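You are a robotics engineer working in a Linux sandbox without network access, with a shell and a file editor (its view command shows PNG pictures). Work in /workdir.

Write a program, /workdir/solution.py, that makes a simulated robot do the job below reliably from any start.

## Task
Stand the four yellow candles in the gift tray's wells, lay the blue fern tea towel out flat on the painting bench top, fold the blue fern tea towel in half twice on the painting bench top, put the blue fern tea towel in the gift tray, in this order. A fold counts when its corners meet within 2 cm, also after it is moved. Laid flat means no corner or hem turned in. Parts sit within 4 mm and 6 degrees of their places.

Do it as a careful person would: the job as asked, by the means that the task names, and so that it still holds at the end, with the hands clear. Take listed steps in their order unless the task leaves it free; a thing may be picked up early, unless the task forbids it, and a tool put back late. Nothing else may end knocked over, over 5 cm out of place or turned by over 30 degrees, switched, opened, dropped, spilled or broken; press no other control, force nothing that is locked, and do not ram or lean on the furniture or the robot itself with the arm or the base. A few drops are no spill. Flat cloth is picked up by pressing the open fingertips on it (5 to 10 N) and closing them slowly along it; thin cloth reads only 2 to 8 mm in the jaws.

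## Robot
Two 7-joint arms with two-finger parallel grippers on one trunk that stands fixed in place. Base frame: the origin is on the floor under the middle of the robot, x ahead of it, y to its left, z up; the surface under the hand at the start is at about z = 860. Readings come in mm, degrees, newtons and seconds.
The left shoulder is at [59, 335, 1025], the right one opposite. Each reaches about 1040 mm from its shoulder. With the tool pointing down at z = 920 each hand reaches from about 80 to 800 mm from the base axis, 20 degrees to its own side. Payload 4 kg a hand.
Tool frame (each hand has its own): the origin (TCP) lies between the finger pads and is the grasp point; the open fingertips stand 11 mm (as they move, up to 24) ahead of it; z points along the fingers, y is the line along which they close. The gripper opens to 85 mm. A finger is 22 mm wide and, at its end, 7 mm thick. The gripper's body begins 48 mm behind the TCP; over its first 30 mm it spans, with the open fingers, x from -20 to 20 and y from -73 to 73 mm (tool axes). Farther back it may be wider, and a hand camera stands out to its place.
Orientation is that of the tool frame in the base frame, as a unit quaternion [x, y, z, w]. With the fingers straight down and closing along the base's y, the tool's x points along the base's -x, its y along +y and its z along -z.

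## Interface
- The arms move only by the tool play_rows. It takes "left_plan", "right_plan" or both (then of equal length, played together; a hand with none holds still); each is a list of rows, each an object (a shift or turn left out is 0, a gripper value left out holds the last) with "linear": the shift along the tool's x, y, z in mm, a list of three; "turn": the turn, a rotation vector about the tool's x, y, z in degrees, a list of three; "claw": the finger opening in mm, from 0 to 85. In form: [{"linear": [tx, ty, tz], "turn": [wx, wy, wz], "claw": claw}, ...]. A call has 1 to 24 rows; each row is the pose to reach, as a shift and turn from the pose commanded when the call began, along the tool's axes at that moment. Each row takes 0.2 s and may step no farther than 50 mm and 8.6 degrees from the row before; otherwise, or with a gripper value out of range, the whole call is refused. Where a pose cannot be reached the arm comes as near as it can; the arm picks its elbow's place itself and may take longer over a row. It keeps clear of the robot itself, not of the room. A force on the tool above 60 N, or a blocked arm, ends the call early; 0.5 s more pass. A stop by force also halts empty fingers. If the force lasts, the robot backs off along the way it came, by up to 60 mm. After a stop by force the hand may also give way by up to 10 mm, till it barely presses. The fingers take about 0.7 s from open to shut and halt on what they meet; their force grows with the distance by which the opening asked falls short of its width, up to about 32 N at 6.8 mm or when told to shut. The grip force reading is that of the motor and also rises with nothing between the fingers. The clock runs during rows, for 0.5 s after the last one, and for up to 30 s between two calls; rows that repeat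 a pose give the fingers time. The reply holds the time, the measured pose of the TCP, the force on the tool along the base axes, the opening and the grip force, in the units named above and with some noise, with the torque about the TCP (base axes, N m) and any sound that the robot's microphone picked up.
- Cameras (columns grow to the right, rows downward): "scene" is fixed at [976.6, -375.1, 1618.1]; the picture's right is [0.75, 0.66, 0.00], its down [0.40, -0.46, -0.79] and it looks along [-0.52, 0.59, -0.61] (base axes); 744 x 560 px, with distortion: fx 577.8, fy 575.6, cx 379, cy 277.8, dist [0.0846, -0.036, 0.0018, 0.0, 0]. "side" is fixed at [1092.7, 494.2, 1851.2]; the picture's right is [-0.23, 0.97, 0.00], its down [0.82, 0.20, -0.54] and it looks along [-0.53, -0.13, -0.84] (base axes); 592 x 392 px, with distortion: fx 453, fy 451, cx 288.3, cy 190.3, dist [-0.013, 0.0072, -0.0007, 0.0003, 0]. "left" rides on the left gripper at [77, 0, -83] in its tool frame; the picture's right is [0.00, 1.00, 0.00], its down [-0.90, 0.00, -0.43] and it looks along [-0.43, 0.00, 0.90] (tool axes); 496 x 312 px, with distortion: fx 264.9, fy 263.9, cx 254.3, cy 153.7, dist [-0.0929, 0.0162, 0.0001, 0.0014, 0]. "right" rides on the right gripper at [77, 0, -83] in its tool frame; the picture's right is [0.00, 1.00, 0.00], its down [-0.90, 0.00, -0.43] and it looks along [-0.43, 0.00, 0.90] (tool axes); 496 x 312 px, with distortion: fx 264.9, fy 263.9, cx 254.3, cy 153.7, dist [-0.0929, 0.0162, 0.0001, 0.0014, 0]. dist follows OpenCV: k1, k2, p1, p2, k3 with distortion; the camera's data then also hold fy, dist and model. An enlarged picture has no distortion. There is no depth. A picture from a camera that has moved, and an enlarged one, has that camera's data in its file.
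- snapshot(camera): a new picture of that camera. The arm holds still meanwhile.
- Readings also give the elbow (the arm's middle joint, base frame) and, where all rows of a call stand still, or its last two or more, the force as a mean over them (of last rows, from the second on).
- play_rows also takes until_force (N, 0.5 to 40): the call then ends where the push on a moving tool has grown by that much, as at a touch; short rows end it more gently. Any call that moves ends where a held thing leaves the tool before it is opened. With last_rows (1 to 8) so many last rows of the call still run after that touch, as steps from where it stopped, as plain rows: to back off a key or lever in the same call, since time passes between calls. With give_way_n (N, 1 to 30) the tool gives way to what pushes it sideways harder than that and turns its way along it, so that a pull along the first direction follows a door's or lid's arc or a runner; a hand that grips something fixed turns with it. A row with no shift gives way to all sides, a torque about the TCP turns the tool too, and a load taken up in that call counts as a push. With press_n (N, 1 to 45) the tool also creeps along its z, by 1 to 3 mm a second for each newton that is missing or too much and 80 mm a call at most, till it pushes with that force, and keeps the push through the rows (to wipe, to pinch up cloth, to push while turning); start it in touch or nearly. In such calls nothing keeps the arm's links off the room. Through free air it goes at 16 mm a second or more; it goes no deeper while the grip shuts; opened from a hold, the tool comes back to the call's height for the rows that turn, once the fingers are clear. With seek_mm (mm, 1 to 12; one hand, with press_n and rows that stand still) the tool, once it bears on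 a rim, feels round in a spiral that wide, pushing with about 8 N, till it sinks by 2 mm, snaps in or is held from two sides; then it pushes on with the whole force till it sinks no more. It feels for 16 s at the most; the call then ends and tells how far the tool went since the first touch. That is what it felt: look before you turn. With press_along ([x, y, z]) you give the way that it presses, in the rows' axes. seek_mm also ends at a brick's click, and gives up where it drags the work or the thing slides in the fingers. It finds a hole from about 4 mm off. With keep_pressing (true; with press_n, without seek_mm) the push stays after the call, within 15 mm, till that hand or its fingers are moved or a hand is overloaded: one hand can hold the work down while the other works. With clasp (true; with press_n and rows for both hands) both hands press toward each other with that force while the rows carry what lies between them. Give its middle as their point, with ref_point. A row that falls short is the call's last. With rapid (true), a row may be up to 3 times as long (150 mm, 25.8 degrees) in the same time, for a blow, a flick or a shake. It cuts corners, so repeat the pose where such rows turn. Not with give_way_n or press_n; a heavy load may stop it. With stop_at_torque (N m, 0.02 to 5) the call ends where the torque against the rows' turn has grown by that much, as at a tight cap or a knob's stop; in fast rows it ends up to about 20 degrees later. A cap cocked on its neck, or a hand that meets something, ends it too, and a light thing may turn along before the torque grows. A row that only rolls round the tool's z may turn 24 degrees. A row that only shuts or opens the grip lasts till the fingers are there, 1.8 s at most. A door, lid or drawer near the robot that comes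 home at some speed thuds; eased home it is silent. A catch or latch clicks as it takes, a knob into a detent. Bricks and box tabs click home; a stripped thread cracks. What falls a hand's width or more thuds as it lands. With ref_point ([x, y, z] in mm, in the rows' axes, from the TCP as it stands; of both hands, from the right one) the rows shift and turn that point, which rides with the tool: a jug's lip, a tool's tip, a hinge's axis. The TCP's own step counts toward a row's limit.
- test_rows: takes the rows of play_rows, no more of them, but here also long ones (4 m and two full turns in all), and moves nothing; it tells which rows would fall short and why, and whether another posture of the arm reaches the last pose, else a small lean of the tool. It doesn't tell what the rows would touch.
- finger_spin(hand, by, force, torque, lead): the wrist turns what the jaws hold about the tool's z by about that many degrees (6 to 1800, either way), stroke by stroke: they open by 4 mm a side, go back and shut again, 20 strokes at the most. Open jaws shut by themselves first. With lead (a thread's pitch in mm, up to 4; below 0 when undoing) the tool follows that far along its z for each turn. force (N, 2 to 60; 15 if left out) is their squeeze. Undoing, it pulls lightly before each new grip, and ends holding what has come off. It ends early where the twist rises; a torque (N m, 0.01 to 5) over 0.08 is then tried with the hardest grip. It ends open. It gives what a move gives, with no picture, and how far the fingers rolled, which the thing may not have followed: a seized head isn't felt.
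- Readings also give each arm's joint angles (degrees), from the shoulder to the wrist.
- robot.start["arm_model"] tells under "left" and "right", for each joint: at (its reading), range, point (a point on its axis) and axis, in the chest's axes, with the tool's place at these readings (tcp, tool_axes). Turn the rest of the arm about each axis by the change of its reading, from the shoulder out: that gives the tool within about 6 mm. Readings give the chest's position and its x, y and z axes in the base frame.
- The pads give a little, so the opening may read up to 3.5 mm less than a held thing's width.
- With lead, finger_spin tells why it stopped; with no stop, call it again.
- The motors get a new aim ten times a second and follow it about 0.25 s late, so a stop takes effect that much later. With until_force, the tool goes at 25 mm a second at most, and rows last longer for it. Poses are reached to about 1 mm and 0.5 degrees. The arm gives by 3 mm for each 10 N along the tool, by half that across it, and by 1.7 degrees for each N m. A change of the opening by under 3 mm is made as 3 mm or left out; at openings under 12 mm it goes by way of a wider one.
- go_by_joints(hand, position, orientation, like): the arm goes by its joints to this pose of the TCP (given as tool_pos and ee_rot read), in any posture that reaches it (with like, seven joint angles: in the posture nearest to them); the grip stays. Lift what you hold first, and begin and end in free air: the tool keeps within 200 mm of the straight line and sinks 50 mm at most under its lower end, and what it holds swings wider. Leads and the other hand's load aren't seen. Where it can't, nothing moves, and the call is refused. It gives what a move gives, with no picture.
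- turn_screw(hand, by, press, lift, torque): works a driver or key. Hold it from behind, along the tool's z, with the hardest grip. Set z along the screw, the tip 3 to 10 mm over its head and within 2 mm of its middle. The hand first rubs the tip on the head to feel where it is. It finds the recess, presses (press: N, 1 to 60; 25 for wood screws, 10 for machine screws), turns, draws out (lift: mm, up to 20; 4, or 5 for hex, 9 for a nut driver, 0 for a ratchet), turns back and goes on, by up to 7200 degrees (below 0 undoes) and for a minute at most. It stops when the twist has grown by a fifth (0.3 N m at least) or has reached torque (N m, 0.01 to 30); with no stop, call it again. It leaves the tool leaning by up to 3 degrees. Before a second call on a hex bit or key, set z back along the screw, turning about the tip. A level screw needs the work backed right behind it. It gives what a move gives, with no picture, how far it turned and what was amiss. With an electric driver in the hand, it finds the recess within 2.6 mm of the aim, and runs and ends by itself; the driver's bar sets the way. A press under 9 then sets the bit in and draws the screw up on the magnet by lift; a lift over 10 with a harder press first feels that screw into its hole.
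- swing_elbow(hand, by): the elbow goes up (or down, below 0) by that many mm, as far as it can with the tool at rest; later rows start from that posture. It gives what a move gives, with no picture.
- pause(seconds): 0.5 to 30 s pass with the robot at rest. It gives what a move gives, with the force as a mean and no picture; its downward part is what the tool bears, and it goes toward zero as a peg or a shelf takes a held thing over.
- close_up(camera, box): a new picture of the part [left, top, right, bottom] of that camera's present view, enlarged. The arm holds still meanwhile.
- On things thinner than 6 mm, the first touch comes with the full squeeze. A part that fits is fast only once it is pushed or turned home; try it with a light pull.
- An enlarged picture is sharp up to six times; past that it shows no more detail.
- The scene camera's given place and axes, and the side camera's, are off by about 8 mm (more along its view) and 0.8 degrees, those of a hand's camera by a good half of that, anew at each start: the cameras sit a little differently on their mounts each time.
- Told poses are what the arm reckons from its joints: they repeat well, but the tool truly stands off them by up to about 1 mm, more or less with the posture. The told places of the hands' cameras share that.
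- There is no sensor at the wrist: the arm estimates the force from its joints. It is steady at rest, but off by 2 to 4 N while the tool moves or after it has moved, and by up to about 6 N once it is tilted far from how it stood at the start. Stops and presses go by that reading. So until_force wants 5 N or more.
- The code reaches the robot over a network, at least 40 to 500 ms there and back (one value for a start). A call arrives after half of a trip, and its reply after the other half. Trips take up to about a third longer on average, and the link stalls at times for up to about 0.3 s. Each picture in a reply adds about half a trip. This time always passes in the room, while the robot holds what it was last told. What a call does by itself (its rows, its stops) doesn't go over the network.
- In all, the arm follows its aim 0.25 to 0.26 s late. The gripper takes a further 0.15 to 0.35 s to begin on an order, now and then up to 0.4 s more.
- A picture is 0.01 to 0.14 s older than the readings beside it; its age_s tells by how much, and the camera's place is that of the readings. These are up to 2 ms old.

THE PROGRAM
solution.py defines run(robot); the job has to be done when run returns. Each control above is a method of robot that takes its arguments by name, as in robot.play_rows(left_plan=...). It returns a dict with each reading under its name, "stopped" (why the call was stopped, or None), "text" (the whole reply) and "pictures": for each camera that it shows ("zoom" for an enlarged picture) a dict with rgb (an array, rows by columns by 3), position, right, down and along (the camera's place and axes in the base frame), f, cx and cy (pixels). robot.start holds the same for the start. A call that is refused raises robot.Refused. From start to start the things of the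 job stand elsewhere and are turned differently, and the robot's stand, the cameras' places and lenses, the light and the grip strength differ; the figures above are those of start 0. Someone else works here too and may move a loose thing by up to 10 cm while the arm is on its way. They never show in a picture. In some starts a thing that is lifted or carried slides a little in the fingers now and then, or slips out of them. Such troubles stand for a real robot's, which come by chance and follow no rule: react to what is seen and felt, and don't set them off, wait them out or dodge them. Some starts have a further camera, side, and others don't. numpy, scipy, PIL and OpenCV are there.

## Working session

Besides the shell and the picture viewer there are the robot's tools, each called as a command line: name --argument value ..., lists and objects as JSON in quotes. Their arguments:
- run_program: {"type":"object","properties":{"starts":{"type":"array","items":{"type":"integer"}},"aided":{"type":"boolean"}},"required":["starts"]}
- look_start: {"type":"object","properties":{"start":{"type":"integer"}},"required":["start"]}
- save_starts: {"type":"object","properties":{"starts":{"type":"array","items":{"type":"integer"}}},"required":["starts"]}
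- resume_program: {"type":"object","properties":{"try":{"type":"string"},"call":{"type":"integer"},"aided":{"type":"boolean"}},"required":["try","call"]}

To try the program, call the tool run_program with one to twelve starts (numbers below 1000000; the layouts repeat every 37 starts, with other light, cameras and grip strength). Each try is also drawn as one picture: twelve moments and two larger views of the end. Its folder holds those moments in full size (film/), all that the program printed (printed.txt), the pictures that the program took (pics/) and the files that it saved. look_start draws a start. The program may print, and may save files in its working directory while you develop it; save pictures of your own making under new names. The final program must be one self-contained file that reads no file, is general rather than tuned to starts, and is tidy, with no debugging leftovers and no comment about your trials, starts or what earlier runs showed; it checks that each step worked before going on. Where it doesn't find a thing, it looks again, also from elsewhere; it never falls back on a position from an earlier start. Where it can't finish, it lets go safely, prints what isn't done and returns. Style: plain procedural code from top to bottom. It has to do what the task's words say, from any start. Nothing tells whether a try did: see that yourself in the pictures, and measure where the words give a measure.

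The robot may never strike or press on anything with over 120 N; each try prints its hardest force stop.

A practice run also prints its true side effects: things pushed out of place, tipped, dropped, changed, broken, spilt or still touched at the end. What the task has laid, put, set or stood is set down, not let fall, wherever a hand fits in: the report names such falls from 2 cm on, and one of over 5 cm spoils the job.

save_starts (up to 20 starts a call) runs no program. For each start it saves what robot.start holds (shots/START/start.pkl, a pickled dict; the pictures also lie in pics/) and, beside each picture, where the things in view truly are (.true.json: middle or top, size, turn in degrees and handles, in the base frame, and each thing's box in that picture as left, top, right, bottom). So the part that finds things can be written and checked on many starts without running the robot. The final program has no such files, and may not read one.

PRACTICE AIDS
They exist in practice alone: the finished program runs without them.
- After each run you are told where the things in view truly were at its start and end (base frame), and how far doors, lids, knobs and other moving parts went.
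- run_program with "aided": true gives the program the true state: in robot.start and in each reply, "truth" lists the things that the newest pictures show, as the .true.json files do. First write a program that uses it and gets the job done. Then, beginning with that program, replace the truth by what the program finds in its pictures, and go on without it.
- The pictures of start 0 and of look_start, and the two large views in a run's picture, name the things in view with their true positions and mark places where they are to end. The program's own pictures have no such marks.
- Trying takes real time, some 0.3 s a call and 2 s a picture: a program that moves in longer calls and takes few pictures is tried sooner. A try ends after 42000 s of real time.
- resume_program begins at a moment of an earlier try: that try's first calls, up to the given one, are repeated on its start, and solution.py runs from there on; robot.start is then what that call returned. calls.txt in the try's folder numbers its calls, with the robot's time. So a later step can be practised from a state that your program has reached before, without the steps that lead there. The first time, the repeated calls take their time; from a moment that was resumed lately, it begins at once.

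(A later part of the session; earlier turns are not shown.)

```bash
cd /workdir; sed -n 260,660p src/f_towel.py
```

```text
    sides = [np.linalg.norm(a["place"] - b["place"]) for a, b in zip(pair, opposite)]
    return max(TOWEL_LENGTH - np.linalg.norm(pair[0]["place"] - pair[1]["place"]), np.ptp(sides) + 6.0, TOWEL_WIDTH + 8.0 - min(sides),
               300.0 * (1.0 - min(corner["score"] for corner in pair)))


def smooth(robot, pair):
    """Stroke both corners of a long hem outward, and draw them apart till it is straight."""
    hem = pair[0]["place"] - pair[1]["place"]
    pull = max(TOWEL_LENGTH - np.linalg.norm(hem), 0.0) / 2 + 1.0

    def both(inset, height, shift=0.0):
        return {hand: on_cloth(hand, (corner["place"] + inset * (corner["long"] + corner["short"]) + SIDE[hand] * shift * unit(hem),
                                      heading(SIDE[hand] * hem), 0.0), height, 0.0) for hand, corner in zip(HANDS, pair)}

    rise(robot, HANDS, 100.0)
    move(robot, both(45.0, 110.0))
    move(robot, both(45.0, 9.0))
    move(robot, both(13.0, 5.0), speed=60.0)
    rows = {hand: row_to(hand, pose_of(hand)[0] + at(SIDE[hand] * pull * unit(hem), 0.0), tool_frame(hand)[1], None) for hand in HANDS}
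    keep(robot.play_rows(**{hand + "_plan": [{}] * 5 + [{"linear": [share * shift for shift in row["linear"]]} for share in (0.25, 0.5, 0.75, 1.0)]
                            for hand, row in rows.items()}, press_n=5.0))
    grip(robot, HANDS, 16.0)


def splay(robot, hand, corner):
    """Press both fingers on a corner and open them outward: the inner one holds the cloth, and the outer one unfolds its tip."""
    inward = unit(corner["long"] + corner["short"])
    point = corner["place"] + 44.0 * inward
    yaw = min((heading(inward) + side for side in (90.0, -90.0)), key=lambda yaw: abs(wrap(yaw - azimuth(hand, point))))
    hold = point, yaw, -2.0 * inward
    hover(robot, {hand: hold}, 12.0)
    move(robot, {hand: [on_cloth(hand, hold, height) for height in (25.0, 3.0)]})
    keep(robot.play_rows(**{hand + "_plan": [{}] * 5}, press_n=6.0))
    rows = [row_to(hand, pose_of(hand)[0] - at(wider / 2 * inward, 0.0), tool_frame(hand)[1], 12.0 + wider) for wider in (11.0, 22.0, 33.0, 44.0)]
    keep(robot.play_rows(**{hand + "_plan": rows + rows[-1:] * 3}, press_n=6.0))


def turned_end(towel):
    """Where the towel lies spread but for a short hem that is turned over on top: the hand on that side. Otherwise None."""
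    middle, axes, size = outline_box(towel, along(90.0))
    ends = {hand: striped_end(towel, middle + SIDE[hand] * size[0] / 2 * axes[0], SIDE[hand] * axes[0]) for hand in HANDS}
    if towel["open"] < 0.82 or not 20.0 < TOWEL_LENGTH - size[0] < 56.0 or abs(axes[0][0]) > 0.25 or min(end["span"] for end in ends.values()) < 235.0:
        return None
    hand = max(HANDS, key=lambda hand: abs(ends[hand]["hem"] - STRIPE))
    return hand if from_wells(ends[hand]["place"]) > 132.0 + TOWEL_LENGTH - size[0] else None


def turn_back(robot, towel, turned):
    """Hold the towel down with one hand, and stroke the turned hem outward with the other."""
    middle, axes, size = outline_box(towel, along(90.0))
    insets = {turned: TOWEL_LENGTH - size[0] + 20.0, other(turned): 30.0}
    holds = {hand: (middle + SIDE[hand] * (size[0] / 2 - insets[hand]) * axes[0], heading(SIDE[hand] * axes[0]), 0.0) for hand in HANDS}
    hover(robot, holds, 85.0)
    move(robot, {hand: [on_cloth(hand, hold, height) for height in (15.0, -10.0)] for hand, hold in holds.items()})
    keep(robot.play_rows(**{hand + "_plan": [{}] * 7 for hand in HANDS}, press_n=5.0))
    end = pose_of(turned)[0] + at(SIDE[turned] * (2.0 * insets[turned] - 24.0) * axes[0], 0.0)
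    move(robot, {turned: to(end), other(turned): to()}, speed=40.0, within=30.0, press_n=5.0)


def lay_flat(robot, slides):
    """Spread the towel till it lies flat. Returns its map, and its near and far pair of corners."""
    let_go, near, hoped, allowed = [], state["towel"].mean(0)[:2], 0.0, 14.0
    strokes, stalls, splayed = 0, 0, []
    while state["reading"]["t"] < PATIENCE:
        try:
            towel = look_at_towel(robot, state["towel hand"], near)
            if from_wells(towel["middle"]) < 170.0:
                fetch(robot, towel)
                near = state["place"]
                continue
            corners = towel_corners(towel)
            pairs = spread_corners(towel, corners)
            if pairs is not None:
                flaws = [unevenness(*pairs), unevenness(*pairs[::-1])]
                if towel["open"] > 0.965 and max(flaws) < allowed:
                    return towel, *pairs
                hand, corner = min((item for pair in pairs for item in zip(HANDS, pair)), key=lambda item: item[1]["score"])
                if corner["score"] < 0.955 and all(np.linalg.norm(corner["place"] - place) > 60.0 for place in splayed):
                    splayed, near = splayed + [corner["place"]], towel["middle"]
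                    splay(robot, hand, corner)
                    continue
                if strokes < 2 and corner["score"] > 0.78:
                    strokes, allowed, near = strokes + 1, allowed + 1.5, towel["middle"]
                    smooth(robot, pairs[int(flaws[1] + 0.1 * (strokes == 1) > flaws[0])])
                    continue
            elif strokes == 0 and turned_end(towel):
                strokes, near, hoped = 1, towel["middle"], 0.0
                turn_back(robot, towel, turned_end(towel))
                continue
            stalls, strokes, splayed, hoped = stalls + (towel["open"] < hoped), 0, [], 0.0
            holds = long_hem(towel, corners, let_go) if stalls < 2 else None
            if holds is None:
                let_go = drag(robot, towel, corners, let_go, stalls < 2 and (slides == 0 or slides < 2 and towel["open"] > 0.56))
                near, slides, stalls = let_go[0] + 200.0 * unit(state["place"] - let_go[0]), (slides + 1) % 3, 0
            else:
                let_go, near, hoped = lay(robot, holds), state["place"], min(towel["open"] + 0.04, 0.93)
            state["tried"] = []
        except Setback as setback:
            print("Spreading the towel again:", setback)
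            put_cloth_down(robot)
    raise GiveUp("the towel would not lie flat")


def find_room(robot):
    """Choose the place on the bench for spreading and folding: beside the tray, where both hands reach."""
    way = np.sign(state["tray side"][1])
    hand = state["towel hand"] = "right" if way > 0 else "left"
    rise(robot, HANDS, 150.0)
    move(robot, {other(hand): parked(other(hand))}, within=150.0)
    state["edge"] = find_edge(robot, hand)
    tray = way * tray_axes()[0][1]
    apart = np.clip(tray, 365.0, 627.0)
    state["place"] = np.array([state["edge"] + 160.0, way * (tray - apart)])
    state["room"] = {way: way * min(apart - 200.0, 330.0), -way: -way * 280.0}
    state["tried"] = []


# ---------------------------------------------------------------- folding the towel and putting it in the tray

ARC = ((0.06, 0.3), (0.28, 0.8), (0.55, 1.0), (0.8, 0.62), (0.95, 0.22), (1.0, 0.0))      # shares of a fold's length and height


def over_arc(starts, ends, way, low, height, arc):
    """Each hand's waypoints along a part of the arc from its start to its end, each a point and a heading.

    The hands come down leaning into the fold, so that the hem falls forward from them."""
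    return {hand: [to(at(start + share * (ends[hand][0] - start), low + raised * height),
                      yaw + share * wrap(ends[hand][1] - yaw), -25.0 * share * way) for share, raised in arc]
            for hand, (start, yaw) in starts.items()}


def lay_down(robot, paths, way, level):
    """Follow the paths to the end of a fold, let go, and wipe the hem flat. Returns the lines that were wiped."""
    move(robot, paths, speed=150.0)
    check_hold(list(paths))
    lines = {hand: (pose_of(hand)[0][:2], way) for hand in paths}
    grip(robot, list(paths), 30.0)
    iron(robot, lines, level, WIPE)
    return lines


def corner_near(robot, hand, place):
    """The place of the flat corner that this hand's camera sees near this one."""
    corners = towel_corners(towel_map(snapshot(robot, hand), place, 110.0))
    return next((corner["place"] for corner in corners if corner["score"] > 0.5 and np.linalg.norm(corner["place"] - place) < 60.0), place)


def fold_lengthwise(robot, towel, near, far):
    """With both hands, draw the towel nearer and fold its near long hem onto the far one. Returns the strip's middle and its way."""
    near, far = (np.array([corner["place"] for corner in pair]) for pair in (near, far))
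    half = np.linalg.norm(near[0] - near[1]) / 2 - 22.0

    def beside(hem, offset):
        way = unit(hem[0] - hem[1])
        return {hand: (hem.mean(0) + SIDE[hand] * half * way + offset * along(heading(way) - 90.0), heading(SIDE[hand] * way)) for hand in HANDS}

    ahead = unit((far - near).sum(0))
    holds = {hand: (*start, 1.5 * ahead) for hand, start in beside(near, 14.0).items()}
    pinch(robot, holds, towel)
    move(robot, {hand: to(at(hold[0], BENCH + 30.0)) for hand, hold in holds.items()}, speed=120.0)
    half = max(draw_taut(robot, 2 * half + 26.0) / 2, half + 2.0)       # the middle of a slack hem flops back
    far = far - max(far[:, 0].min() - state["edge"] - 165.0, GATHER) * ahead
    starts = beside(far, PLEAT - TOWEL_WIDTH)
    move(robot, over_arc(starts, beside(far, -PLEAT), ahead, BENCH + 13.0, 80.0, ARC[:3]), speed=120.0)
    check_hold(HANDS)
    far = np.array([corner_near(robot, hand, place) for hand, place in zip(HANDS, far)])
    lay_down(robot, over_arc(starts, beside(far, -PLEAT), ahead, BENCH + 13.0, 80.0, ARC[3:]), ahead, BENCH + 2.0)
    return far.mean(0) - TOWEL_WIDTH / 4 * ahead, unit(far[0] - far[1])


def unfold(robot, middle, axes, size):
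    """Lay the strip out again by the top layer of its far side, where its hems are."""
    lay(robot, {hand: ((middle + [SIDE[hand] * (size[0] / 2 - 22.0), size[1] / 2 - 32.0] @ axes, heading(SIDE[hand] * axes[0]), 0.0),
                       90.0 - heading(axes[0])) for hand in HANDS})


def fold_across(robot, towel, first, second):
    """Fold the strip's first end onto its second. Returns the middle and the way to the open end."""
    point, way = first["place"] - 14.0 * first["out"], second["out"]
    end = second["place"] - (GATHER + PLEAT + 6.5) * way + [2.0, 0.0]
    hand = min(HANDS, key=lambda hand: np.linalg.norm([point, end] - SHOULDER[hand][:2], axis=1).max())
    side = 90.0 * np.sign(way[1])
    start = point, heading(-first["out"]) - side
    pinch(robot, {hand: (*start, -2.4 * first["out"])}, towel)
    if reading(hand, "finger_gap") < 4.15:
        raise Setback("the pleat does not hold both layers")
    move(robot, {other(hand): stand_by(other(hand), max(point, end, key=lambda place: -SIDE[hand] * place[1]))}, idle=other(hand))
    end = lay_down(robot, over_arc({hand: start}, {hand: (end, heading(way) - side)}, way, BENCH + 16.0, 120.0, ARC), way, BENCH + 5.0)[hand][0]
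    rise(robot, [hand], 40.0)
    iron(robot, {hand: (end + (TOWEL_WIDTH / 4 - 13.0) * along(heading(way) - side), way)}, BENCH + 6.0, FLATTEN)
    return end + (PLEAT - TOWEL_LENGTH / 4) * way, way


def scoop_place(near):
    """The hand, and the point of the bench's edge near this one, with which the towel is best taken by its faces."""
    wells, _, across = tray_axes()
    plans = []
    for hand in HANDS:
        for y in near[1] + np.arange(-400.0, 400.0, 10.0):
            point = np.array([state["edge"], y, BENCH])
            wrist = point - WRIST_TO_TIP * tool_axes(0.0, SCOOP)[:, 2]
            if from_wells(point) > 225.0 and reachable(hand, point, SCOOP, 270.0) and np.linalg.norm(wrist - SHOULDER[other(hand)]) > 190.0:
                far = max(np.linalg.norm(wells + 120.0 * across - SHOULDER[hand]) - 650.0, 0.0)
                plans.append((abs(y - near[1]) + 3.0 * far + 40.0 * (hand != state["tray hand"]), hand, point[:2]))
    return min(plans, key=lambda plan: plan[0])[1:]


def slide(robot, hand, towel, point, way, stop, turn):
    """Press on this point of the folded towel, whose open end is that way, and slide it to the stop with this turn."""
    yaw = min((near_yaw(hand, point, heading(side * way)) for side in (1.0, -1.0)),
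              key=lambda yaw: max(abs(yaw - azimuth(hand, point)), abs(yaw + turn - azimuth(hand, stop))))
    hover(robot, {hand: (point, yaw, 0.0)}, 85.0)
    check_unmoved(robot, hand, towel, point)
    move(robot, {hand: [on_cloth(hand, (point, yaw, 0.0), towel["level"] - BENCH + height) for height in (15.0, -10.0)]})
    keep(robot.play_rows(**{hand + "_plan": [{}] * 4}, press_n=5.0))
    level = pose_of(hand)[0][2]
    move(robot, {hand: [to(at(point + 0.6 * (stop - point), level), yaw + turn, 0.0), to(at(stop, level))]}, speed=70.0, within=30.0, press_n=5.0)


def scoop(robot, hand, point):
    """Pass one finger under the end that hangs over the edge at this point, raise it, and shut the other on it."""
    yaw = min((90.0, -90.0), key=lambda yaw: abs(wrap(yaw - azimuth(hand, point))))
    fingers = tool_axes(yaw, SCOOP)[:, 2]
    upward = np.array([-fingers[2], 0.0, fingers[0]])

    def lower_tip(back, height, claw):
        return to(at(point - [back, 0.0], BENCH + height) + 13.0 * (claw / 85.0) ** 3 * fingers + claw / 2 * upward, yaw, SCOOP, claw)

    come_to(robot, hand, lower_tip(65.0, 90.0, 85.0), point)
    move(robot, {hand: [lower_tip(60.0, -44.0, 85.0), lower_tip(25.0, -44.0, 85.0)]}, speed=150.0)
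    move(robot, {hand: [lower_tip(2.0, -44.0, 85.0), *(lower_tip(2.0, -2.0, claw) for claw in (85.0, 70.0, 55.0, 40.0, 24.0))]}, speed=50.0)
    grip(robot, [hand], 0.0)
    check_hold([hand])


def lift(robot, hand):
    """Raise the scooped towel till it hangs over the bench, and see that all its layers are held."""
    tip, yaw, _ = pose_of(hand)
    move(robot, {hand: [to(at(tip + [10.0, 0.0, 0.0], BENCH + 70.0)), to(at(tip + [65.0, 0.0, 0.0], BENCH + 170.0), yaw, SCOOP / 2),
                        to(at(tip + [115.0, 0.0, 0.0], BENCH + 260.0), yaw, 0.0)]}, speed=150.0)
    check_hold([hand])
    view = snapshot(robot, hand)
    if blue(view).sum(1).max() > 0.6 * view["matrix"][0, 0]:
        raise Setback("a layer of the towel hangs out")


def towel_goal():
    """The middle of the towel's place in the tray, and the way along it."""
    wells, row, across = tray_axes()
    return (wells + 120.0 * across)[:2], row[:2]


def tray_moved(view, finger_row):
    """Whether a candle's top is missing from its place, of those that neither the towel nor the fingers hide."""
    red, _, cool = tones(view)
    wrong = ((cool - red < 0.3) & (yellow(view) < 0.5)).astype(np.float32)
    wrong[int(finger_row):] = 0.0
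    return any(sample(view, wrong, grid(well, 8.0, TRAY_FLOOR + CANDLE_LENGTH, 2.0)).mean() > 0.7 for well in state["wells"])


def put_in_tray(robot, hand):
    """Draw the hanging towel over the tray's far rim into its place."""
    turn = pose_of(hand)[1]
    for _ in range(3):
        goal, row = towel_goal()
        yaw = turn + heading(row)
        move(robot, {hand: to(at(goal + 165.0 * row, BENCH + 250.0), yaw, 0.0)}, speed=150.0)
        check_hold([hand])
        if not tray_moved(snapshot(robot, hand), state["finger row"][hand]):
            break
        look_at_tray(robot, hand, laden=True)
    else:
        raise Setback("the tray is not where it was seen")
    end = goal - (TOWEL_LENGTH / 4 - OVERHANG - 8.0) * row
    lean = next((lean for lean in (40.0, 30.0, 20.0) if reachable(hand, at(end - 32.0 * row, TRAY_FLOOR), lean * row, 270.0)), 10.0)
    move(robot, {hand: [to(at(goal + ahead * row, BENCH + height), yaw, 0.0) for ahead, height in ((165.0, 185.0), (110.0, 140.0))]
                 + [to(at(end + ahead * row, TRAY_FLOOR + height), yaw, lean * row) for ahead, height in ((90.0, 70.0), (30.0, 32.0), (0.0, 14.0))]}, speed=100.0)
    grip(robot, [hand], 20.0)
    attempt(move, robot, {hand: [to(at(end - 32.0 * row, TRAY_FLOOR + 45.0)), to(at(end - 32.0 * row, BENCH + 120.0), yaw, 0.0)]}, speed=100.0)


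def unfilled(towel, size):
    """The share of the rectangle round the towel that is bare."""
    return 1.0 - towel["open"] * TOWEL_LENGTH * TOWEL_WIDTH / size.prod()


def strip_flaw(towel, size, axes, ends):
    """Below 1 where the towel is folded once with its hems together: a full outline, and a straight, whole stripe at each end."""
    stripes = [max((end["bend"] - 3.5) / 3.6, abs(end["span"] - 126.5) / 9.0, (end["hem"] - STRIPE) / 6.6, abs(end["out"] @ axes[1]) / 0.12)
               for end in ends]
    return max(abs(size[0] - TOWEL_LENGTH) / 14.0, (unfilled(towel, size) - 0.02) / 0.078, *stripes)


def corner_gap(towel, size, end):
    """An estimate, in mm, of the widest gap between the corners of the twice folded towel.

    Layers that do not lie true make it longer or wider, bend or double the stripe, or put the top fern off the middle."""
    axes = np.array([end["out"], along(heading(end["out"]) + 90.0 * np.sign(state["tray side"][1]))])
    white, cloth = ((towel["points"][towel[kind]] - end["place"]) @ axes.T for kind in ("white", "cloth"))
    fern, hems = white[(white[:, 0] < -42.0) & (np.abs(white[:, 1]) < 56.0), 1], cloth[cloth[:, 0] > -30.0, 1]
    if not len(fern) or not len(hems):
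        return np.inf
    excess = np.maximum([size[0] - 188.0, 183.0 - size[0], size[1] - 130.0, end["bend"] - 3.5, end["span"] - 129.0, 124.0 - end["span"],
                         unfilled(towel, size) - 0.06], 0.0) * [1.6, 2.0, 1.6, 3.6, 1.3, 2.0, 400.0]
    return np.linalg.norm([9.3, 0.9 * (np.percentile(hems, 99.5) - fern.mean() - 64.0), 1.5 * (end["hem"] - 22.0), *excess])


def fold_strip(robot, near, way, allowed):
    """Fold the once folded towel again. Returns its middle and the way to its open end, or None where it has to be spread anew."""
    for _ in range(4):
        towel = look_at_towel(robot, state["towel hand"], near, 400.0, BENCH + 3.0)
        near, axes, size = outline_box(towel, way)
        ends = [striped_end(towel, near + side * size[0] / 2 * axes[0], side * axes[0]) for side in (1.0, -1.0)]
        if strip_flaw(towel, size, axes, ends) > allowed:
            break
        first, second = sorted(ends, key=lambda end: from_wells(end["place"]))
        try:
            if from_wells(first["place"]) > 148.0:
                return fold_across(robot, towel, first, second)
            point = second["place"] - 45.0 * second["out"]
            slide(robot, state["towel hand"], towel, point, second["out"], point + (175.0 - from_wells(first["place"])) * second["out"], 0.0)
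        except Setback as setback:
            print("Beginning the second fold again:", setback)
            put_cloth_down(robot)
    if abs(size[0] - TOWEL_LENGTH) < 25.0 and abs(axes[0][0]) < 0.3:
        unfold(robot, near, axes, size)
    return None


def pack_towel(robot):
    """Spread the towel, fold it twice and put it in the tray. What it looks like after each step decides the next one."""
    stage, folds, nudges = "crumpled", 0, 0
    while state["reading"]["t"] < PATIENCE:
        try:
            if stage in ("crumpled", "spoilt"):
                flat, stage = lay_flat(robot, 2 * (stage == "spoilt")), "crumpled"
                packet, folds = fold_strip(robot, *fold_lengthwise(robot, *flat), 1.0 + 0.07 * min(folds, 5)), folds + 1
                if packet is None:
                    stage = "spoilt"
                    continue
                (near, way), stage, nudges = packet, "folded", 0
            if stage == "in the tray":
                towel = look_at_towel(robot, state["tray hand"], near, 330.0, TRAY_FLOOR + 6.0)
            else:
                towel = look_at_towel(robot, state["towel hand"], near, 300.0, BENCH + 5.0)
            near, (way, _), size = outline_box(towel, way)
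            point = near + (TOWEL_LENGTH / 2 - size[0] / 2 - OVERHANG - INSET) * way
            goal, row = towel_goal()
            gap = corner_gap(towel, size, striped_end(towel, near + size[0] / 2 * way, way))
            if gap > {"folded": 16.0, "at the edge": 45.0, "in the tray": 17.0}[stage] + 0.3 * min(folds, 10) or nudges > 7:
                stage = "spoilt"
            elif stage == "in the tray":
                turn = wrap(heading(-row) - heading(way))
                if np.linalg.norm(near - goal) < 12.0 + 4.0 * nudges and abs(turn) < 6.0 + 2.0 * nudges:
                    return
                nudges += 1
                slide(robot, state["tray hand"], towel, near, way, goal, turn)
                near, way = goal, -row
            elif stage == "folded" or abs(point[0] - INSET - state["edge"]) > 4.0 + 2.0 * nudges or abs(way[1]) > 0.08 + 0.04 * nudges:
                hand, stop = scoop_place(point)
                nudges += 1
                slide(robot, hand, towel, point, way, stop + [INSET, 0.0], wrap(180.0 - heading(way)))
                near, way, stage = stop + [60.0, 0.0], along(180.0), "at the edge"
            else:
                hand, nudges = scoop_place(point)[0], nudges + 1
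                scoop(robot, hand, np.array([state["edge"], point[1]]))
                stage = "spoilt"        # until it has been laid down
                lift(robot, hand)
                put_in_tray(robot, hand)
                near, way, stage, nudges = towel_goal()[0], -towel_goal()[1], "in the tray", 0
        except Setback as setback:
            print("Taking up the towel again:", setback)
            put_cloth_down(robot)
    raise GiveUp("its folds would not hold")


def run(robot):
    keep(robot.start)
    learn_lenses(robot)
    undone = "the candles are not all in their wells, and the towel is not folded and in the tray"
    try:
        unwind_wrists(robot)
        survey(robot)
        share_out(robot)
        stand_candles(robot)
        undone = "the towel is not folded and in the tray"
        find_room(robot)
        pack_towel(robot)
        undone = "the candles are no longer all in their wells"
        stand_candles(robot)
    except (GiveUp, Setback) as trouble:
        print("Not done: %s (%s)." % (undone, trouble))
        if "place" in state:
            put_cloth_down(robot)
    attempt(rise, robot, HANDS, 200.0)
```

```bash
cd /workdir; cat dev/k21.py; cat dev/e10.py; cat dev/build.sh; cat dev/off.py; cat dev/dbg.py; cat dev/sum.py
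```

```text
# flat looks before fold 1: scale against truth, stripe distance; corner heights against the packet's
exec(open('/workdir/dev/seq.py').read().split("if __name__")[0])
for d in sys.argv[1:]:
    Z=zooms(d)
    for i,(f,k) in enumerate(Z):
        if not k['note'].strip().startswith('fold_l') or 'Q' not in k: continue
        Q=np.array(k['Q'],float); v=lens(loadpic(f),k['err']); t=towel_map(v,Q[:,:2].mean(0),np.array([175.,240.]))
        m,ax,size=outline_box(t,along(90.)); W=(t['points'][t['white']]-m)@ax.T
        ends=[striped_end(t,m+s*size[0]/2*ax[0],s*ax[0]) for s in (1.,-1.)]
        sd=np.linalg.norm(ends[0]['place']-ends[0]['hem']*ends[0]['out']-ends[1]['place']+ends[1]['hem']*ends[1]['out'])
        C=np.array([c['place'] for c in towel_corners(t)[:4]]); o=[np.argmin(np.linalg.norm(C-q[:2],axis=1)) for q in Q]; C=C[o]
        Qp=on_plane(v,project(v,Q),862.)[:,:2]
        sc=np.linalg.norm(C-C.mean(0),axis=1).sum()/np.linalg.norm(Qp-Qp.mean(0),axis=1).sum()
        fl=np.argmax(Q[:,0]+Q[:,1]); nl=np.argmax(-Q[:,0]+Q[:,1])
        P=[z[1] for z in Z[i+1:i+4] if z[1].get('level')==865]
        print(d[5:8],d.split('start')[1],k['t'],'fw %5.1f scale %.3f stripes %.1f spans %.0f %.0f area %.3f | farleft z %d nearleft z %d'%(k['err'][2],sc,sd,ends[0]['span'],ends[1]['span'],t['open'],Q[fl,2],Q[nl,2]),'-> top z %d second %d'%(P[0]['Q'][fl][2],P[0]['Q'][nl][2]) if P else '', '|',' '.join(z[1]['note'].strip()[:6] for z in Z[max(i-3,0):i]))
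trace('striped_end','mounting_error','outline_box','corner_near','strip_flaw','corner_gap','unevenness','tray_moved','draw_taut','find_candle','scoop_place')
def gs(tag,hs): log(tag,*['%s z%.0f gap %.1f gf %.0f F%s'%(h[0],pose_of(h)[0][2]-860,reading(h,'finger_gap'),reading(h,'grasp_force'),reading(h,'force').round().astype(int).tolist()) for h in hs])
_pinch=pinch
def pinch(robot,holds,*a):
    log('pinch',fmt({h:v[:2] for h,v in holds.items()}))
    try: _pinch(robot,holds,*a)
    finally: gs('  shut',holds)
_look=look_at_towel
def look_at_towel(robot,hand,near,*a,**k):
    t=_look(robot,hand,near,*a,**k)
    log('SEE area %.3f'%t['open'],hand,fmt(state['error'][hand]),'level',t['level'])
    if 'truth' not in state: return t
    q=tcorners(robot,None)
    if t['open']<.3 and t['level']>863: log('  spread %.0f'%max(np.linalg.norm(a-b) for a,b in combinations(q,2)))
    elif t['level']>862.5: log('  pairs %.0f %.0f'%(np.linalg.norm(q[0]-q[1]),np.linalg.norm(q[2]-q[3])))
    return t
_tc=towel_corners
def towel_corners(t):
    r=_tc(t); log('  seen',[(c['place'].round().astype(int).tolist(),round(c['score'],2)) for c in r if c['score']>.45]); return r
def mark(*names):
    for n in names:
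        def mk(n,f):
            def w(*a,**k): log('DO',n); return f(*a,**k)
            return w
        globals()[n]=mk(n,globals()[n])
mark('splay','turn_back','unfold','smooth','lay','drag','fold_lengthwise','fold_across','slide','fetch','lift','scoop','put_in_tray','stand_up','put_in_well')
_mv=move
def move(robot,paths,*a,**k):
    r=_mv(robot,paths,*a,**k)
    if k.get('within')==60. and len(list(paths.values())[0])==3: log('  lifted')
    if k.get('speed')==50.: gs('  under',paths)
    return r
_ut=untwist
def untwist(robot,hand):
    j=reading(hand,'joint angles'); _ut(robot,hand)
    if abs(j[0])>120 or abs(j[2])>60: log('untwist',hand,fmt(j),fmt(reading(hand,'joint angles')))
_fr=find_room
def find_room(robot):
    tcandles(); _fr(robot); log('room',fmt(state['place']))
_fw=find_wells
def find_wells(v,n,*a):
    r=_fw(v,n,*a)
    if a==(200.,): log('  wells',None if r is None else fmt(r[0].mean(0)-state['wells'].mean(0)))
    return r
_li=lift
def lift(robot,hand):
    try: _li(robot,hand)
    finally: gs('  hanging',[hand])
PATIENCE=1800.
_run=run
def run(robot):
    import traceback
    try: _run(robot)
    except Exception: log('CRASH',traceback.format_exc()[-700:]); _print('CRASH')
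    log('END')
cd /workdir; cat src/[a-y]*.py dev/dbg.py dev/$1.py > solution.py; python3 -c "import solution"
import sys; sys.path.insert(0,"/workdir/dev")
import glob,json,sys,os,numpy as np,cv2
src=''.join(open(f).read() for f in sorted(glob.glob('/workdir/src/[a-y]*.py')))
exec(compile(src,'src','exec'),globals())
def loadpic(path):
    p=json.load(open(path.replace('.png','.json')))
    p['rgb']=cv2.imread(path)[...,::-1].copy(); return p
from mont import mont
def pics(d,suffix=''): return [f for f in sorted(glob.glob(d+'/pics/*'+suffix+'.png')) if '/000_' not in f]
def lab(i,t):
    i=np.ascontiguousarray(i); cv2.putText(i,t,(3,14),0,0.45,(0,0,0),3);cv2.putText(i,t,(3,14),0,0.45,(255,255,0),1); return i
def save(ims,cols,w=None,f='/workdir/view/a.png'): cv2.imwrite(f,mont(ims,cols,w)[...,::-1])

import time
STARTS={(356, 410, 1201): 0, (373, -49, 1204): 1, (342, 158, 1208): 2, (390, 449, 1128): 3, (408, 476, 1140): 4, (344, 150, 1204): 5, (417, 194, 1164): 6, (414, 199, 1158): 7, (416, 196, 1108): 8, (385, 252, 1168): 9, (361, 105, 1165): 10, (271, 609, 1189): 11, (386, 250, 1155): 12, (432, 157, 1141): 13, (356, 292, 1175): 14, (325, 435, 1208): 15, (370, 70, 1182): 16, (391, 242, 1142): 17, (401, 226, 1145): 18, (357, 118, 1157): 19, (376, 264, 1151): 20, (352, 296, 1201): 21, (433, 154, 1114): 22, (387, 247, 1187): 23, (296, 589, 1198): 24, (367, 82, 1176): 25, (342, 422, 1199): 26, (335, 546, 1154): 27, (354, 128, 1196): 28, (332, 177, 1213): 29, (454, 432, 1127): 30, (411, 486, 1161): 31, (444, 313, 1112): 32, (366, 279, 1212): 33, (420, 187, 1160): 34, (334, 174, 1194): 35, (309, 214, 1210): 36}
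T0=time.time()
def which(robot):
    p=np.array(robot.start['left_tool_pos'])
    return STARTS[min(STARTS,key=lambda k:np.linalg.norm(p-k))]
def log(*a):
    with open('log.txt','a') as f: print('[%.1f/%.0f]'%(state['reading']['t'],time.time()-T0),*a,file=f)
def brief(tag,hs=HANDS):
    log(tag,*["| %s %s F%s gap %.1f gf %.1f"%(h[0],pose_of(h)[0].round(1).tolist(),reading(h,'force').tolist(),reading(h,'finger_gap'),reading(h,'grasp_force')) for h in hs])
_keep=keep
def keep(r):
    if r.get('truth'):
        for t in r['truth']:
            if 'votive' not in t['name']: state.setdefault('truth',{})[t['name']+('_top' if 'top' in t else '')]=t
        state['truth_all']=r['truth']
    r=_keep(r)
    if r.get('stopped') and 'as was asked' not in r['stopped']: log('STOP',r['stopped'][:90])
    return r
def snap(robot,c): return keep(robot.snapshot(camera=c))['pictures'][c]
def tw(): return state['truth']['blue fern tea towel']
def tcorners(robot,cam='scene'):
    if cam: snap(robot,cam)
    t=tw(); log('corners',np.array(t['own_corners'],int).tolist(),'open',t['lies_open'],'top',t['top_z']); return np.array(t['own_corners'])
def zoom(robot,P,cam='side',half=50):
    p=robot.start['pictures'][cam]
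    d=np.array(P,float)-p['position']; z=d@p['along']; u=p['f']*(d@p['right'])/z+p['cx']; v=p['f']*(d@p['down'])/z+p['cy']
    H,W=p['rgb'].shape[:2]; hv=half*H/W
    u=np.clip(u,half,W-half);v=np.clip(v,hv,H-hv)
    return keep(robot.close_up(camera=cam,box=[int(u-half),int(v-hv),int(u+half),int(v+hv)]))['pictures']['zoom']
def fmt(x):
    if isinstance(x,np.ndarray): return str(np.round(x,2 if np.abs(x).max(initial=0)<=1.01 else 1).tolist()) if x.size<=16 else '<%s>'%(x.shape,)
    if isinstance(x,(float,np.floating)): return '%.2f'%x
    if isinstance(x,dict): return '{'+','.join('%s:%s'%(k,fmt(v)) for k,v in x.items())+'}' if 'rgb' not in x else 'view'
    if isinstance(x,(list,tuple)): return '('+','.join(fmt(v) for v in x[:8])+')'
    if callable(x) or hasattr(x,'play_rows'): return ''
    return str(x)
def trace(*names,args=False,hands=False):
    for n in names:
        def mk(n,f):
            def w(*a,**k):
                r=f(*a,**k)
                log(n,*([fmt(list(a)),fmt(k)] if args else []),'->',fmt(r))
                if hands:
                    hs=[h for h in HANDS if any(isinstance(x,(str,list,tuple,dict)) and (h==x if isinstance(x,str) else any(isinstance(y,str) and y==h for y in x)) for x in a)]
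                    brief('   ',hs)
                return r
            return w
        globals()[n]=mk(n,globals()[n])
_move=move
def move(robot,paths,*a,**k):
    try: return _move(robot,paths,*a,**k)
    except Setback as e:
        if 'fell' in str(e): log('SHORT',fmt(paths)); brief('  '); log(state['reading']['text'][:400].replace('\n',' '))
        raise
_print=print
def print(*a,**k):
    if 'file' in k: return _print(*a,**k)
    log('PRINT',*[str(x)[:110] for x in a])
def tcandles(tag='true'):
    log(tag,[(c['centre'],c['tilt']) for c in state.get('truth_all',[]) if 'votive' in c['name']])
# sum.py run... : one compact line per start
import sys,re
for d in sys.argv[1:]:
    out=[]; t0=None
    for l in open(d+'/log.txt'):
        m=re.match(r'\[(\d+)\.\d/(\d+)\] +(.*)',l)
        if not m: continue
        t,w,s=m.groups()
        if s.startswith('room'): out.append('|t%s|'%t)
        elif s.startswith('SEE'): out.append(s.split()[2][1:4] if s.split()[2][0]=='0' else '1.0')
        elif s.startswith('DO'): out.append({'drag':'D','lay':'L','smooth':'s','fold_lengthwise':'F1@'+t,'fold_across':'F2@'+t,'slide':'sl','scoop':'sc','lift':'','put_in_tray':'T','fetch':'FETCH','unfold':'U','turn_back':'OUT','stand_up':'u','put_in_well':'w'}.get(s.split()[1],s.split()[1]))
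        elif s.startswith('lifted'): out.append('^')
        elif s.startswith('pairs'): out.append('(%s)'%','.join(s.split()[1:]))
        elif s.startswith('spread'): out.append('<%s>'%s.split()[1])
        elif '_flaw' in s: out.append('f'+s.split()[-1])
        elif 'corner_gap' in s: out.append('g'+s.split()[-1].split('.')[0])
        elif s.startswith('PRINT'): out.append('!'+s.split(':')[-1].strip()[:26]+'!')
        elif s.startswith('PH intray') or s.startswith('PH ironed'): out.append(s.split()[1]+s.split()[-1])
        elif s.startswith('CRASH'): out.append('CRASH')
        elif s.startswith('END'): out.append('END%s/%s'%(t,w))
    print(d.split('start')[1]+':',' '.join(o for o in out if o))
```

```bash
cd /workdir; python3 dev/k21.py 2>&1 | tail -70; ls runs/068_start165 | head -20; nproc
```

```text
calls.txt
film
film.png
log.txt
pics
printed.txt
solution.py
2
```

```bash
cd /workdir; time python3 dev/k21.py runs/068_start* 2>&1 | tail -70; python3 dev/sum.py runs/068_start*
```

```text
068 150 606 fw  -0.8 scale 1.003 stripes 333.4 spans 255 252 area 1.005 | farleft z 861 nearleft z 865 -> top z 881 second 867 | lay lay turn_b
068 154 639 fw   4.3 scale 1.002 stripes 329.9 spans 252 249 area 0.985 | farleft z 861 nearleft z 861 -> top z 873 second 868 | lay lay smooth
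068 154 1126 fw   4.3 scale 1.004 stripes 332.4 spans 255 253 area 1.007 | farleft z 873 nearleft z 861 -> top z 868 second 863 | smooth lay splay
068 156 282 fw   1.6 scale 0.999 stripes 331.0 spans 255 250 area 0.998 | farleft z 861 nearleft z 866 -> top z 879 second 867 | lay splay smooth
068 159 238 fw  -2.9 scale 0.999 stripes 331.7 spans 252 250 area 0.991 | farleft z 861 nearleft z 861 -> top z 877 second 865 | drag lay smooth
068 161 383 fw  -5.6 scale 0.999 stripes 331.6 spans 254 253 area 1.002 | farleft z 872 nearleft z 861  | lay splay lay
068 161 579 fw  -5.6 scale 0.998 stripes 331.2 spans 255 253 area 0.997 | farleft z 867 nearleft z 861  | lay lay lay
068 161 889 fw  -5.6 scale 0.997 stripes 332.3 spans 250 254 area 1.003 | farleft z 861 nearleft z 874 -> top z 861 second 863 | lay lay lay
068 161 1393 fw  -5.6 scale 1.000 stripes 332.7 spans 251 252 area 0.994 | farleft z 870 nearleft z 869  | splay smooth smooth
068 161 1608 fw  -5.6 scale 1.000 stripes 332.1 spans 257 251 area 0.988 | farleft z 868 nearleft z 875 -> top z 876 second 878 | drag^ lay lay
068 163 506 fw  -2.7 scale 0.998 stripes 331.8 spans 253 256 area 1.003 | farleft z 861 nearleft z 867  | drag^ lay lay
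068 163 916 fw  -2.7 scale 0.997 stripes 331.3 spans 250 253 area 0.991 | farleft z 862 nearleft z 868 -> top z 879 second 867 | splay splay splay
068 163 1453 fw  -2.7 scale 0.999 stripes 332.8 spans 251 252 area 1.005 | farleft z 862 nearleft z 861 -> top z 871 second 863 | drag lay lay
068 165 382 fw -10.6 scale 0.979 stripes 326.9 spans 249 251 area 0.967 | farleft z 870 nearleft z 861 -> top z 864 second 863 | lay smooth smooth
068 165 735 fw -10.6 scale 0.985 stripes 327.3 spans 253 246 area 0.967 | farleft z 861 nearleft z 861 -> top z 872 second 868 | splay splay smooth
068 165 1200 fw -10.6 scale 0.982 stripes 327.2 spans 253 247 area 0.968 | farleft z 874 nearleft z 861 -> top z 863 second 861 | lay smooth splay
068 167 371 fw   1.3 scale 0.994 stripes 332.0 spans 256 251 area 0.999 | farleft z 872 nearleft z 861 -> top z 865 second 864 | lay lay lay
068 170 462 fw  -0.5 scale 0.998 stripes 331.8 spans 255 255 area 1.013 | farleft z 872 nearleft z 869 -> top z 868 second 869 | splay lay lay
068 175 431 fw  -6.8 scale 0.996 stripes 332.5 spans 250 253 area 0.994 | farleft z 879 nearleft z 861 -> top z 866 second 864 | lay lay splay
068 179 356 fw  -2.4 scale 1.000 stripes 331.2 spans 251 255 area 1.002 | farleft z 867 nearleft z 861 -> top z 868 second 861 | lay lay smooth
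068 179 623 fw  -2.4 scale 1.001 stripes 333.4 spans 252 249 area 1.010 | farleft z 870 nearleft z 864 -> top z 871 second 868 | drag^ lay lay
068 182 383 fw  -3.6 scale 0.997 stripes 331.0 spans 254 253 area 1.000 | farleft z 869 nearleft z 861 -> top z 861 second 867 | drag^ lay lay
068 182 700 fw  -3.6 scale 0.998 stripes 333.3 spans 251 254 area 0.994 | farleft z 873 nearleft z 867 -> top z 867 second 870 | lay lay smooth
150: w u w u w u w |t236| .29 D .59 L .86 L .85 L .88 splay .88 s .89 s .88 D ^ .53 L .50 L .88 L .92 OUT 1.0 F1@606 .49 (8,12) f0.64 sl .49 (8,12) f0.43 F2@646 .25 <22> g12 sl .25 <26> g11 sl .25 <26> g10 sc T .25 <19> g11 END768/2856
154: w w w u w |t243| .30 D .58 D .72 D ^ .46 L .45 L .43 D ^ .34 L .57 L .49 L .62 L .92 L .97 s .98 F1@639 .49 (7,15) f0.63 F2@674 .26 <16> g19 .26 D ^ .24 D .25 D ^ .25 D ^ .24 D .25 D ^ .41 L .48 L .80 L .94 L .99 splay .99 s .99 s 1.0 L 1.0 splay 1.0 F1@1126 .49 (8,12) f0.87 F2@1158 !the pleat does not hold bo! .48 (22,12) f0.94 F2@1172 .25 <15> g13 sl .25 <23> g12 sc T .25 <12> g13 END1277/5148
156: w w w u w |t162| .32 D .85 D .95 L .99 splay .98 s .99 F1@282 .50 (9,11) f0.41 F2@312 .26 <20> g14 sl .25 <18> g13 sl .25 <25> g10 sc T .25 <19> g12 END436/1144
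159: w w w w |t142| .33 D .80 L .97 s .99 F1@238 .50 (9,18) f0.54 F2@273 .25 <16> g12 sl .25 <22> g10 sc T .25 <14> g11 END375/1016
161: w w w w |t180| .34 D .51 L .47 L .86 L .97 splay .97 L 1.0 F1@383 .49 (13,14) f1.31 U L .54 L .60 L .57 L .99 F1@579 .50 (10,7) f0.67 F2@612 !the pleat does not hold bo! .49 (11,16) f1.64 U L .51 L .48 L .49 D ^ .35 L .61 L .88 L 1.0 F1@889 .50 (7,2) f0.32 F2@922 !the pleat does not hold bo! .49 (9,3) f1.10 F2@939 .27 <37> g26 .27 D ^ .36 L .43 L .46 L .57 L .50 D ^ .33 L .53 L .57 L .97 splay .98 splay .98 s .99 s .99 F1@1393 .50 (15,7) f0.28 F2@1427 !the pleat does not hold bo! .48 (26,6) f1.75 U L !the held thing left the to! .31 D .30 D ^ .40 L .73 L .98 F1@1608 .49 (3,12) f0.96 F2@1643 .25 <14> g16 sl .25 <13> g14 sl .25 <15> g11 sc T .25 <12> g15 END1764/9265
163: !the candle was missed! w !the candle does not go int! w w u w w |t267| .23 D .41 D ^ .42 L .51 D ^ .58 L .64 L 1.0 F1@506 .50 (15,4) f0.32 F2@541 !the pleat does not hold bo! .45 (20,5) f2.67 U L .61 L .58 L .61 D ^ .44 L .62 L .69 L .78 L .98 splay .98 splay .99 splay .99 F1@916 .50 (6,5) f0.48 F2@954 .26 <25> g17 .26 D ^ .37 L .29 L .32 D ^ .33 L .46 L .30 L .33 D ^ .58 D ^ .59 D .61 D .66 L .79 L 1.0 F1@1453 .51 (15,21) f0.73 F2@1489 !the pleat does not hold bo! .50 (10,21) f1.10 F2@1515 .26 <40> g30 .26 D ^ .40 L .55 L .43 L .50 L .52 D ^ .50 L !the towel is not folded an! END1832/8881
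165: w w !the held thing left the to! w !the held thing left the to! w w !the candle has been moved! w |t197| .26 D .59 L .77 L .88 L .95 s .95 s .96 F1@382 .48 (4,11) f0.38 F2@415 .24 <18> g16 .25 D ^ .41 L .48 L .39 L .55 L .64 L .95 splay .95 splay .95 s .96 F1@735 .48 (13,15) f0.67 F2@769 .25 <26> g29 .26 D ^ .44 L .49 L .42 L .52 L !the cloth is not in the fi! .51 L !the cloth is not in the fi! .50 L .52 D ^ .39 L .69 L .91 L .96 s .96 splay .96 F1@1200 .47 (15,3) f0.86 F2@1236 .25 <30> g11 sl .25 <31> g11 sc T .27 <28> g17 END1337/5525
167: w w u w u w |t212| .23 D .51 L .48 L .81 L 1.0 F1@371 .49 (2,6) f0.41 F2@406 .26 <5> g12 sl .25 <5> g11 sl .25 <8> g9 sc T .25 <5> g10 END541/1645
170: w w w u w |t223| .29 D .55 L .58 D .70 L .98 splay .91 L .99 L 1.0 F1@462 .50 (5,6) f0.74 F2@499 .26 <13> g16 sl .25 <13> g14 sl .25 <17> g11 sc T .26 <13> g13 END634/2019
175: w w w w |t149| .26 D .53 L .68 L .81 L .88 OUT .96 L .95 L .99 splay .99 F1@431 .50 (13,8) f0.73 F2@464 .25 <7> g11 sl .25 <8> g11 sl .25 <13> g10 sc T .25 <7> g10 END596/2120
179: u w w w w |t176| .28 D .35 D ^ .37 L .67 L 1.0 s 1.0 F1@356 .50 (17,9) f0.46 F2@388 .26 <24> g20 .26 D ^ .26 D .26 D ^ .33 L .71 L 1.0 F1@623 .50 (9,3) f0.61 F2@658 .26 <12> g11 sl .25 <16> g10 sc T .25 <6> g11 END779/3001
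182: w w w w |t169| .31 D .69 D .91 L !the held thing left the to! !the right hand fell short! .47 D ^ .50 L .61 L 1.0 F1@383 .50 (14,6) f0.45 F2@418 .28 <132> g82 .28 D ^ .26 D .30 D ^ .28 D ^ .38 D .42 L .64 L .98 s .99 F1@700 .50 (15,7) f0.73 F2@741 .25 <16> g13 sl .25 <17> g12 sc T .25 <14> g12 END851/3517
real	0m18.925s
user	0m18.842s
sys	0m0.308s
```

```bash
cd /workdir; cat dev/seq.py | head -40; grep -n "mounting_error" runs/068_start*/log.txt | cut -c1-150
```

```text
# seq.py run_dir... : plan views of every towel look with true corners (digits) and next pinch points
exec(open('/workdir/dev/off.py').read())
import re,ast
def looks(d):
    L=open(d+'/log.txt').read().split('\n'); out=[]
    for l in L:
        if ' SEE ' in l:
            out.append({'t':l[1:l.index('.')],'pinch':[],'note':''})
            if '[' in l[8:]: out[-1]['err']=np.array(ast.literal_eval(l[l.index('[',8):l.rindex(']')+1])); out[-1]['level']=float(l.split()[-1])
        elif out and ' corners ' in l and 'Q' not in out[-1]:
            out[-1]['Q']=ast.literal_eval(l[l.index('[[' ):l.index(']]')+2]); out[-1]['open']=l.split('open ')[1].split()[0]
        elif out and ' pinch ' in l:
            out[-1]['pinch']+=[(h,float(x),float(y),float(a)) for h,x,y,a in re.findall(r'(left|right):\(\[([-\d.]+), ([-\d.]+)\],([-\d.]+)',l)]
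        elif out and 'PRINT' in l: out[-1]['note']+=' !'+l.split('again:')[-1][4:20]
        elif out and ' DO ' in l: out[-1]['note']+=' '+l.split()[-1][:6]
        elif out and 'lifted' in l: out[-1]['note']+='^'
        elif out and ' PH ' not in l and (' spread ' in l or ' pairs ' in l): out[-1]['note']+=' ('+l.split(None,2)[2]+')'
    return out
def zooms(d):
    ks=looks(d); fs=pics(d,'_zoom')
    if 'PH ironed' in open(d+'/log.txt').read(): fs=fs[:-2]
    return list(zip(fs[-len(ks):],ks)) if ks else []
def plan(f,k,half=(200,260),step=1.7,err=np.zeros(6)):
    v=lens(loadpic(f),k.get('err',err)); H,W=v['rgb'].shape[:2]
    c=on_plane(v,[[W/2,H/2]],BENCH)[0]; P=grid(c,half,k.get('level',862),step)
    im=np.ascontiguousarray(sample(v,v['rgb'],P)[::-1,::-1]); H,W=im.shape[:2]
    px=lambda p:(int(W-1-(p[1]-P[0,0,1])/step),int(H-1-(p[0]-P[0,0,0])/step))
    for i,q in enumerate(k.get('Q',[])): cv2.putText(im,str(i),tuple(np.add(px(q),(-4,4)).tolist()),0,0.4,(255,60,60),1)
    for h,x,y,a in k['pinch']:
        p=np.array([x,y]); cv2.line(im,px(p-20*along(a+90)),px(p+20*along(a+90)),(0,255,0) if h=='left' else (255,0,255),2)
    cv2.putText(im,k['note'],(1,H-4),0,0.42,(0,0,0),3);cv2.putText(im,k['note'],(1,H-4),0,0.42,(255,255,255),1)
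    return lab(im,'%s t%s %s'%(f.split('/')[-3][9:],k['t'],k.get('open')))
if __name__=='__main__':
    rows=[]; n=int(os.environ.get('N',9)); step=float(os.environ.get('STEPMM',3))
    for d in sys.argv[1:]:
        d,_,sl=d.partition('@')
        rows+=[plan(f,k,step=step,half=(175,250)) for f,k in eval('zooms(d)[%s]'%(sl or ':'))]
    save(rows,n)
runs/068_start150/log.txt:1:[15.8/34] mounting_error -> [5.2, 4.9, -0.8, 0.3, -0.0, -0.1]
runs/068_start150/log.txt:2:[32.9/68] mounting_error -> [-1.4, -0.8, 10.2, 0.1, 0.3, 0.2]
runs/068_start154/log.txt:1:[16.8/27] mounting_error -> [-3.7, -3.5, 4.3, -0.0, 0.9, 0.2]
runs/068_start154/log.txt:2:[31.4/56] mounting_error -> [-1.6, 0.5, -12.6, 0.2, 0.8, 0.1]
runs/068_start156/log.txt:1:[15.8/32] mounting_error -> [-0.5, 1.1, 1.6, 0.2, 0.4, -0.1]
runs/068_start156/log.txt:2:[31.6/65] mounting_error -> [-3.3, -6.1, -3.5, -0.1, 0.0, 0.6]
runs/068_start159/log.txt:1:[17.6/33] mounting_error -> [5.3, 3.5, -2.9, -0.4, -0.5, 0.6]
runs/068_start159/log.txt:2:[32.9/62] mounting_error -> [6.8, -2.6, 1.2, -0.2, 0.2, 0.1]
runs/068_start161/log.txt:1:[16.6/26] mounting_error -> [6.0, 1.0, -5.6, -0.1, -0.4, -0.1]
runs/068_start161/log.txt:2:[31.6/54] mounting_error -> [-3.9, -0.2, 7.1, 0.3, 0.8, -0.1]
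runs/068_start163/log.txt:1:[17.8/31] mounting_error -> [-4.8, 0.6, -2.7, -0.4, -0.2, -0.1]
runs/068_start163/log.txt:2:[33.6/60] mounting_error -> [4.5, -6.5, -3.4, -0.6, 0.1, 0.2]
runs/068_start165/log.txt:1:[16.9/32] mounting_error -> [4.8, -0.5, -10.6, 1.0, -0.5, -0.3]
runs/068_start165/log.txt:2:[32.1/62] mounting_error -> [-1.8, -2.0, 9.6, 0.2, 0.0, 0.4]
runs/068_start167/log.txt:1:[18.5/32] mounting_error -> [7.0, 4.1, 1.3, 0.2, -0.4, -0.2]
runs/068_start167/log.txt:2:[35.9/66] mounting_error -> [0.4, 2.6, -3.4, 0.2, -0.0, 0.6]
runs/068_start170/log.txt:1:[19.1/45] mounting_error -> [-4.7, 3.8, -0.5, -0.1, 0.2, 0.1]
runs/068_start170/log.txt:2:[37.4/81] mounting_error -> [-1.3, 0.3, -0.8, -0.5, -0.1, -0.3]
runs/068_start175/log.txt:1:[17.8/37] mounting_error -> [3.6, -0.3, -6.8, 0.3, -0.3, -0.1]
runs/068_start175/log.txt:2:[34.3/73] mounting_error -> [2.1, -1.2, -0.1, -0.6, -0.3, -0.2]
runs/068_start179/log.txt:1:[30.0/66] mounting_error -> [-2.8, -0.9, -2.4, -0.2, 0.2, -0.2]
runs/068_start179/log.txt:2:[45.0/97] mounting_error -> [-5.5, 0.5, 9.9, 0.3, 0.3, -0.1]
runs/068_start182/log.txt:1:[18.0/41] mounting_error -> [-3.0, 5.0, -3.6, 0.4, 0.4, -0.2]
runs/068_start182/log.txt:2:[36.3/79] mounting_error -> [-3.0, -3.9, -10.1, -0.2, 0.1, 0.2]
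```

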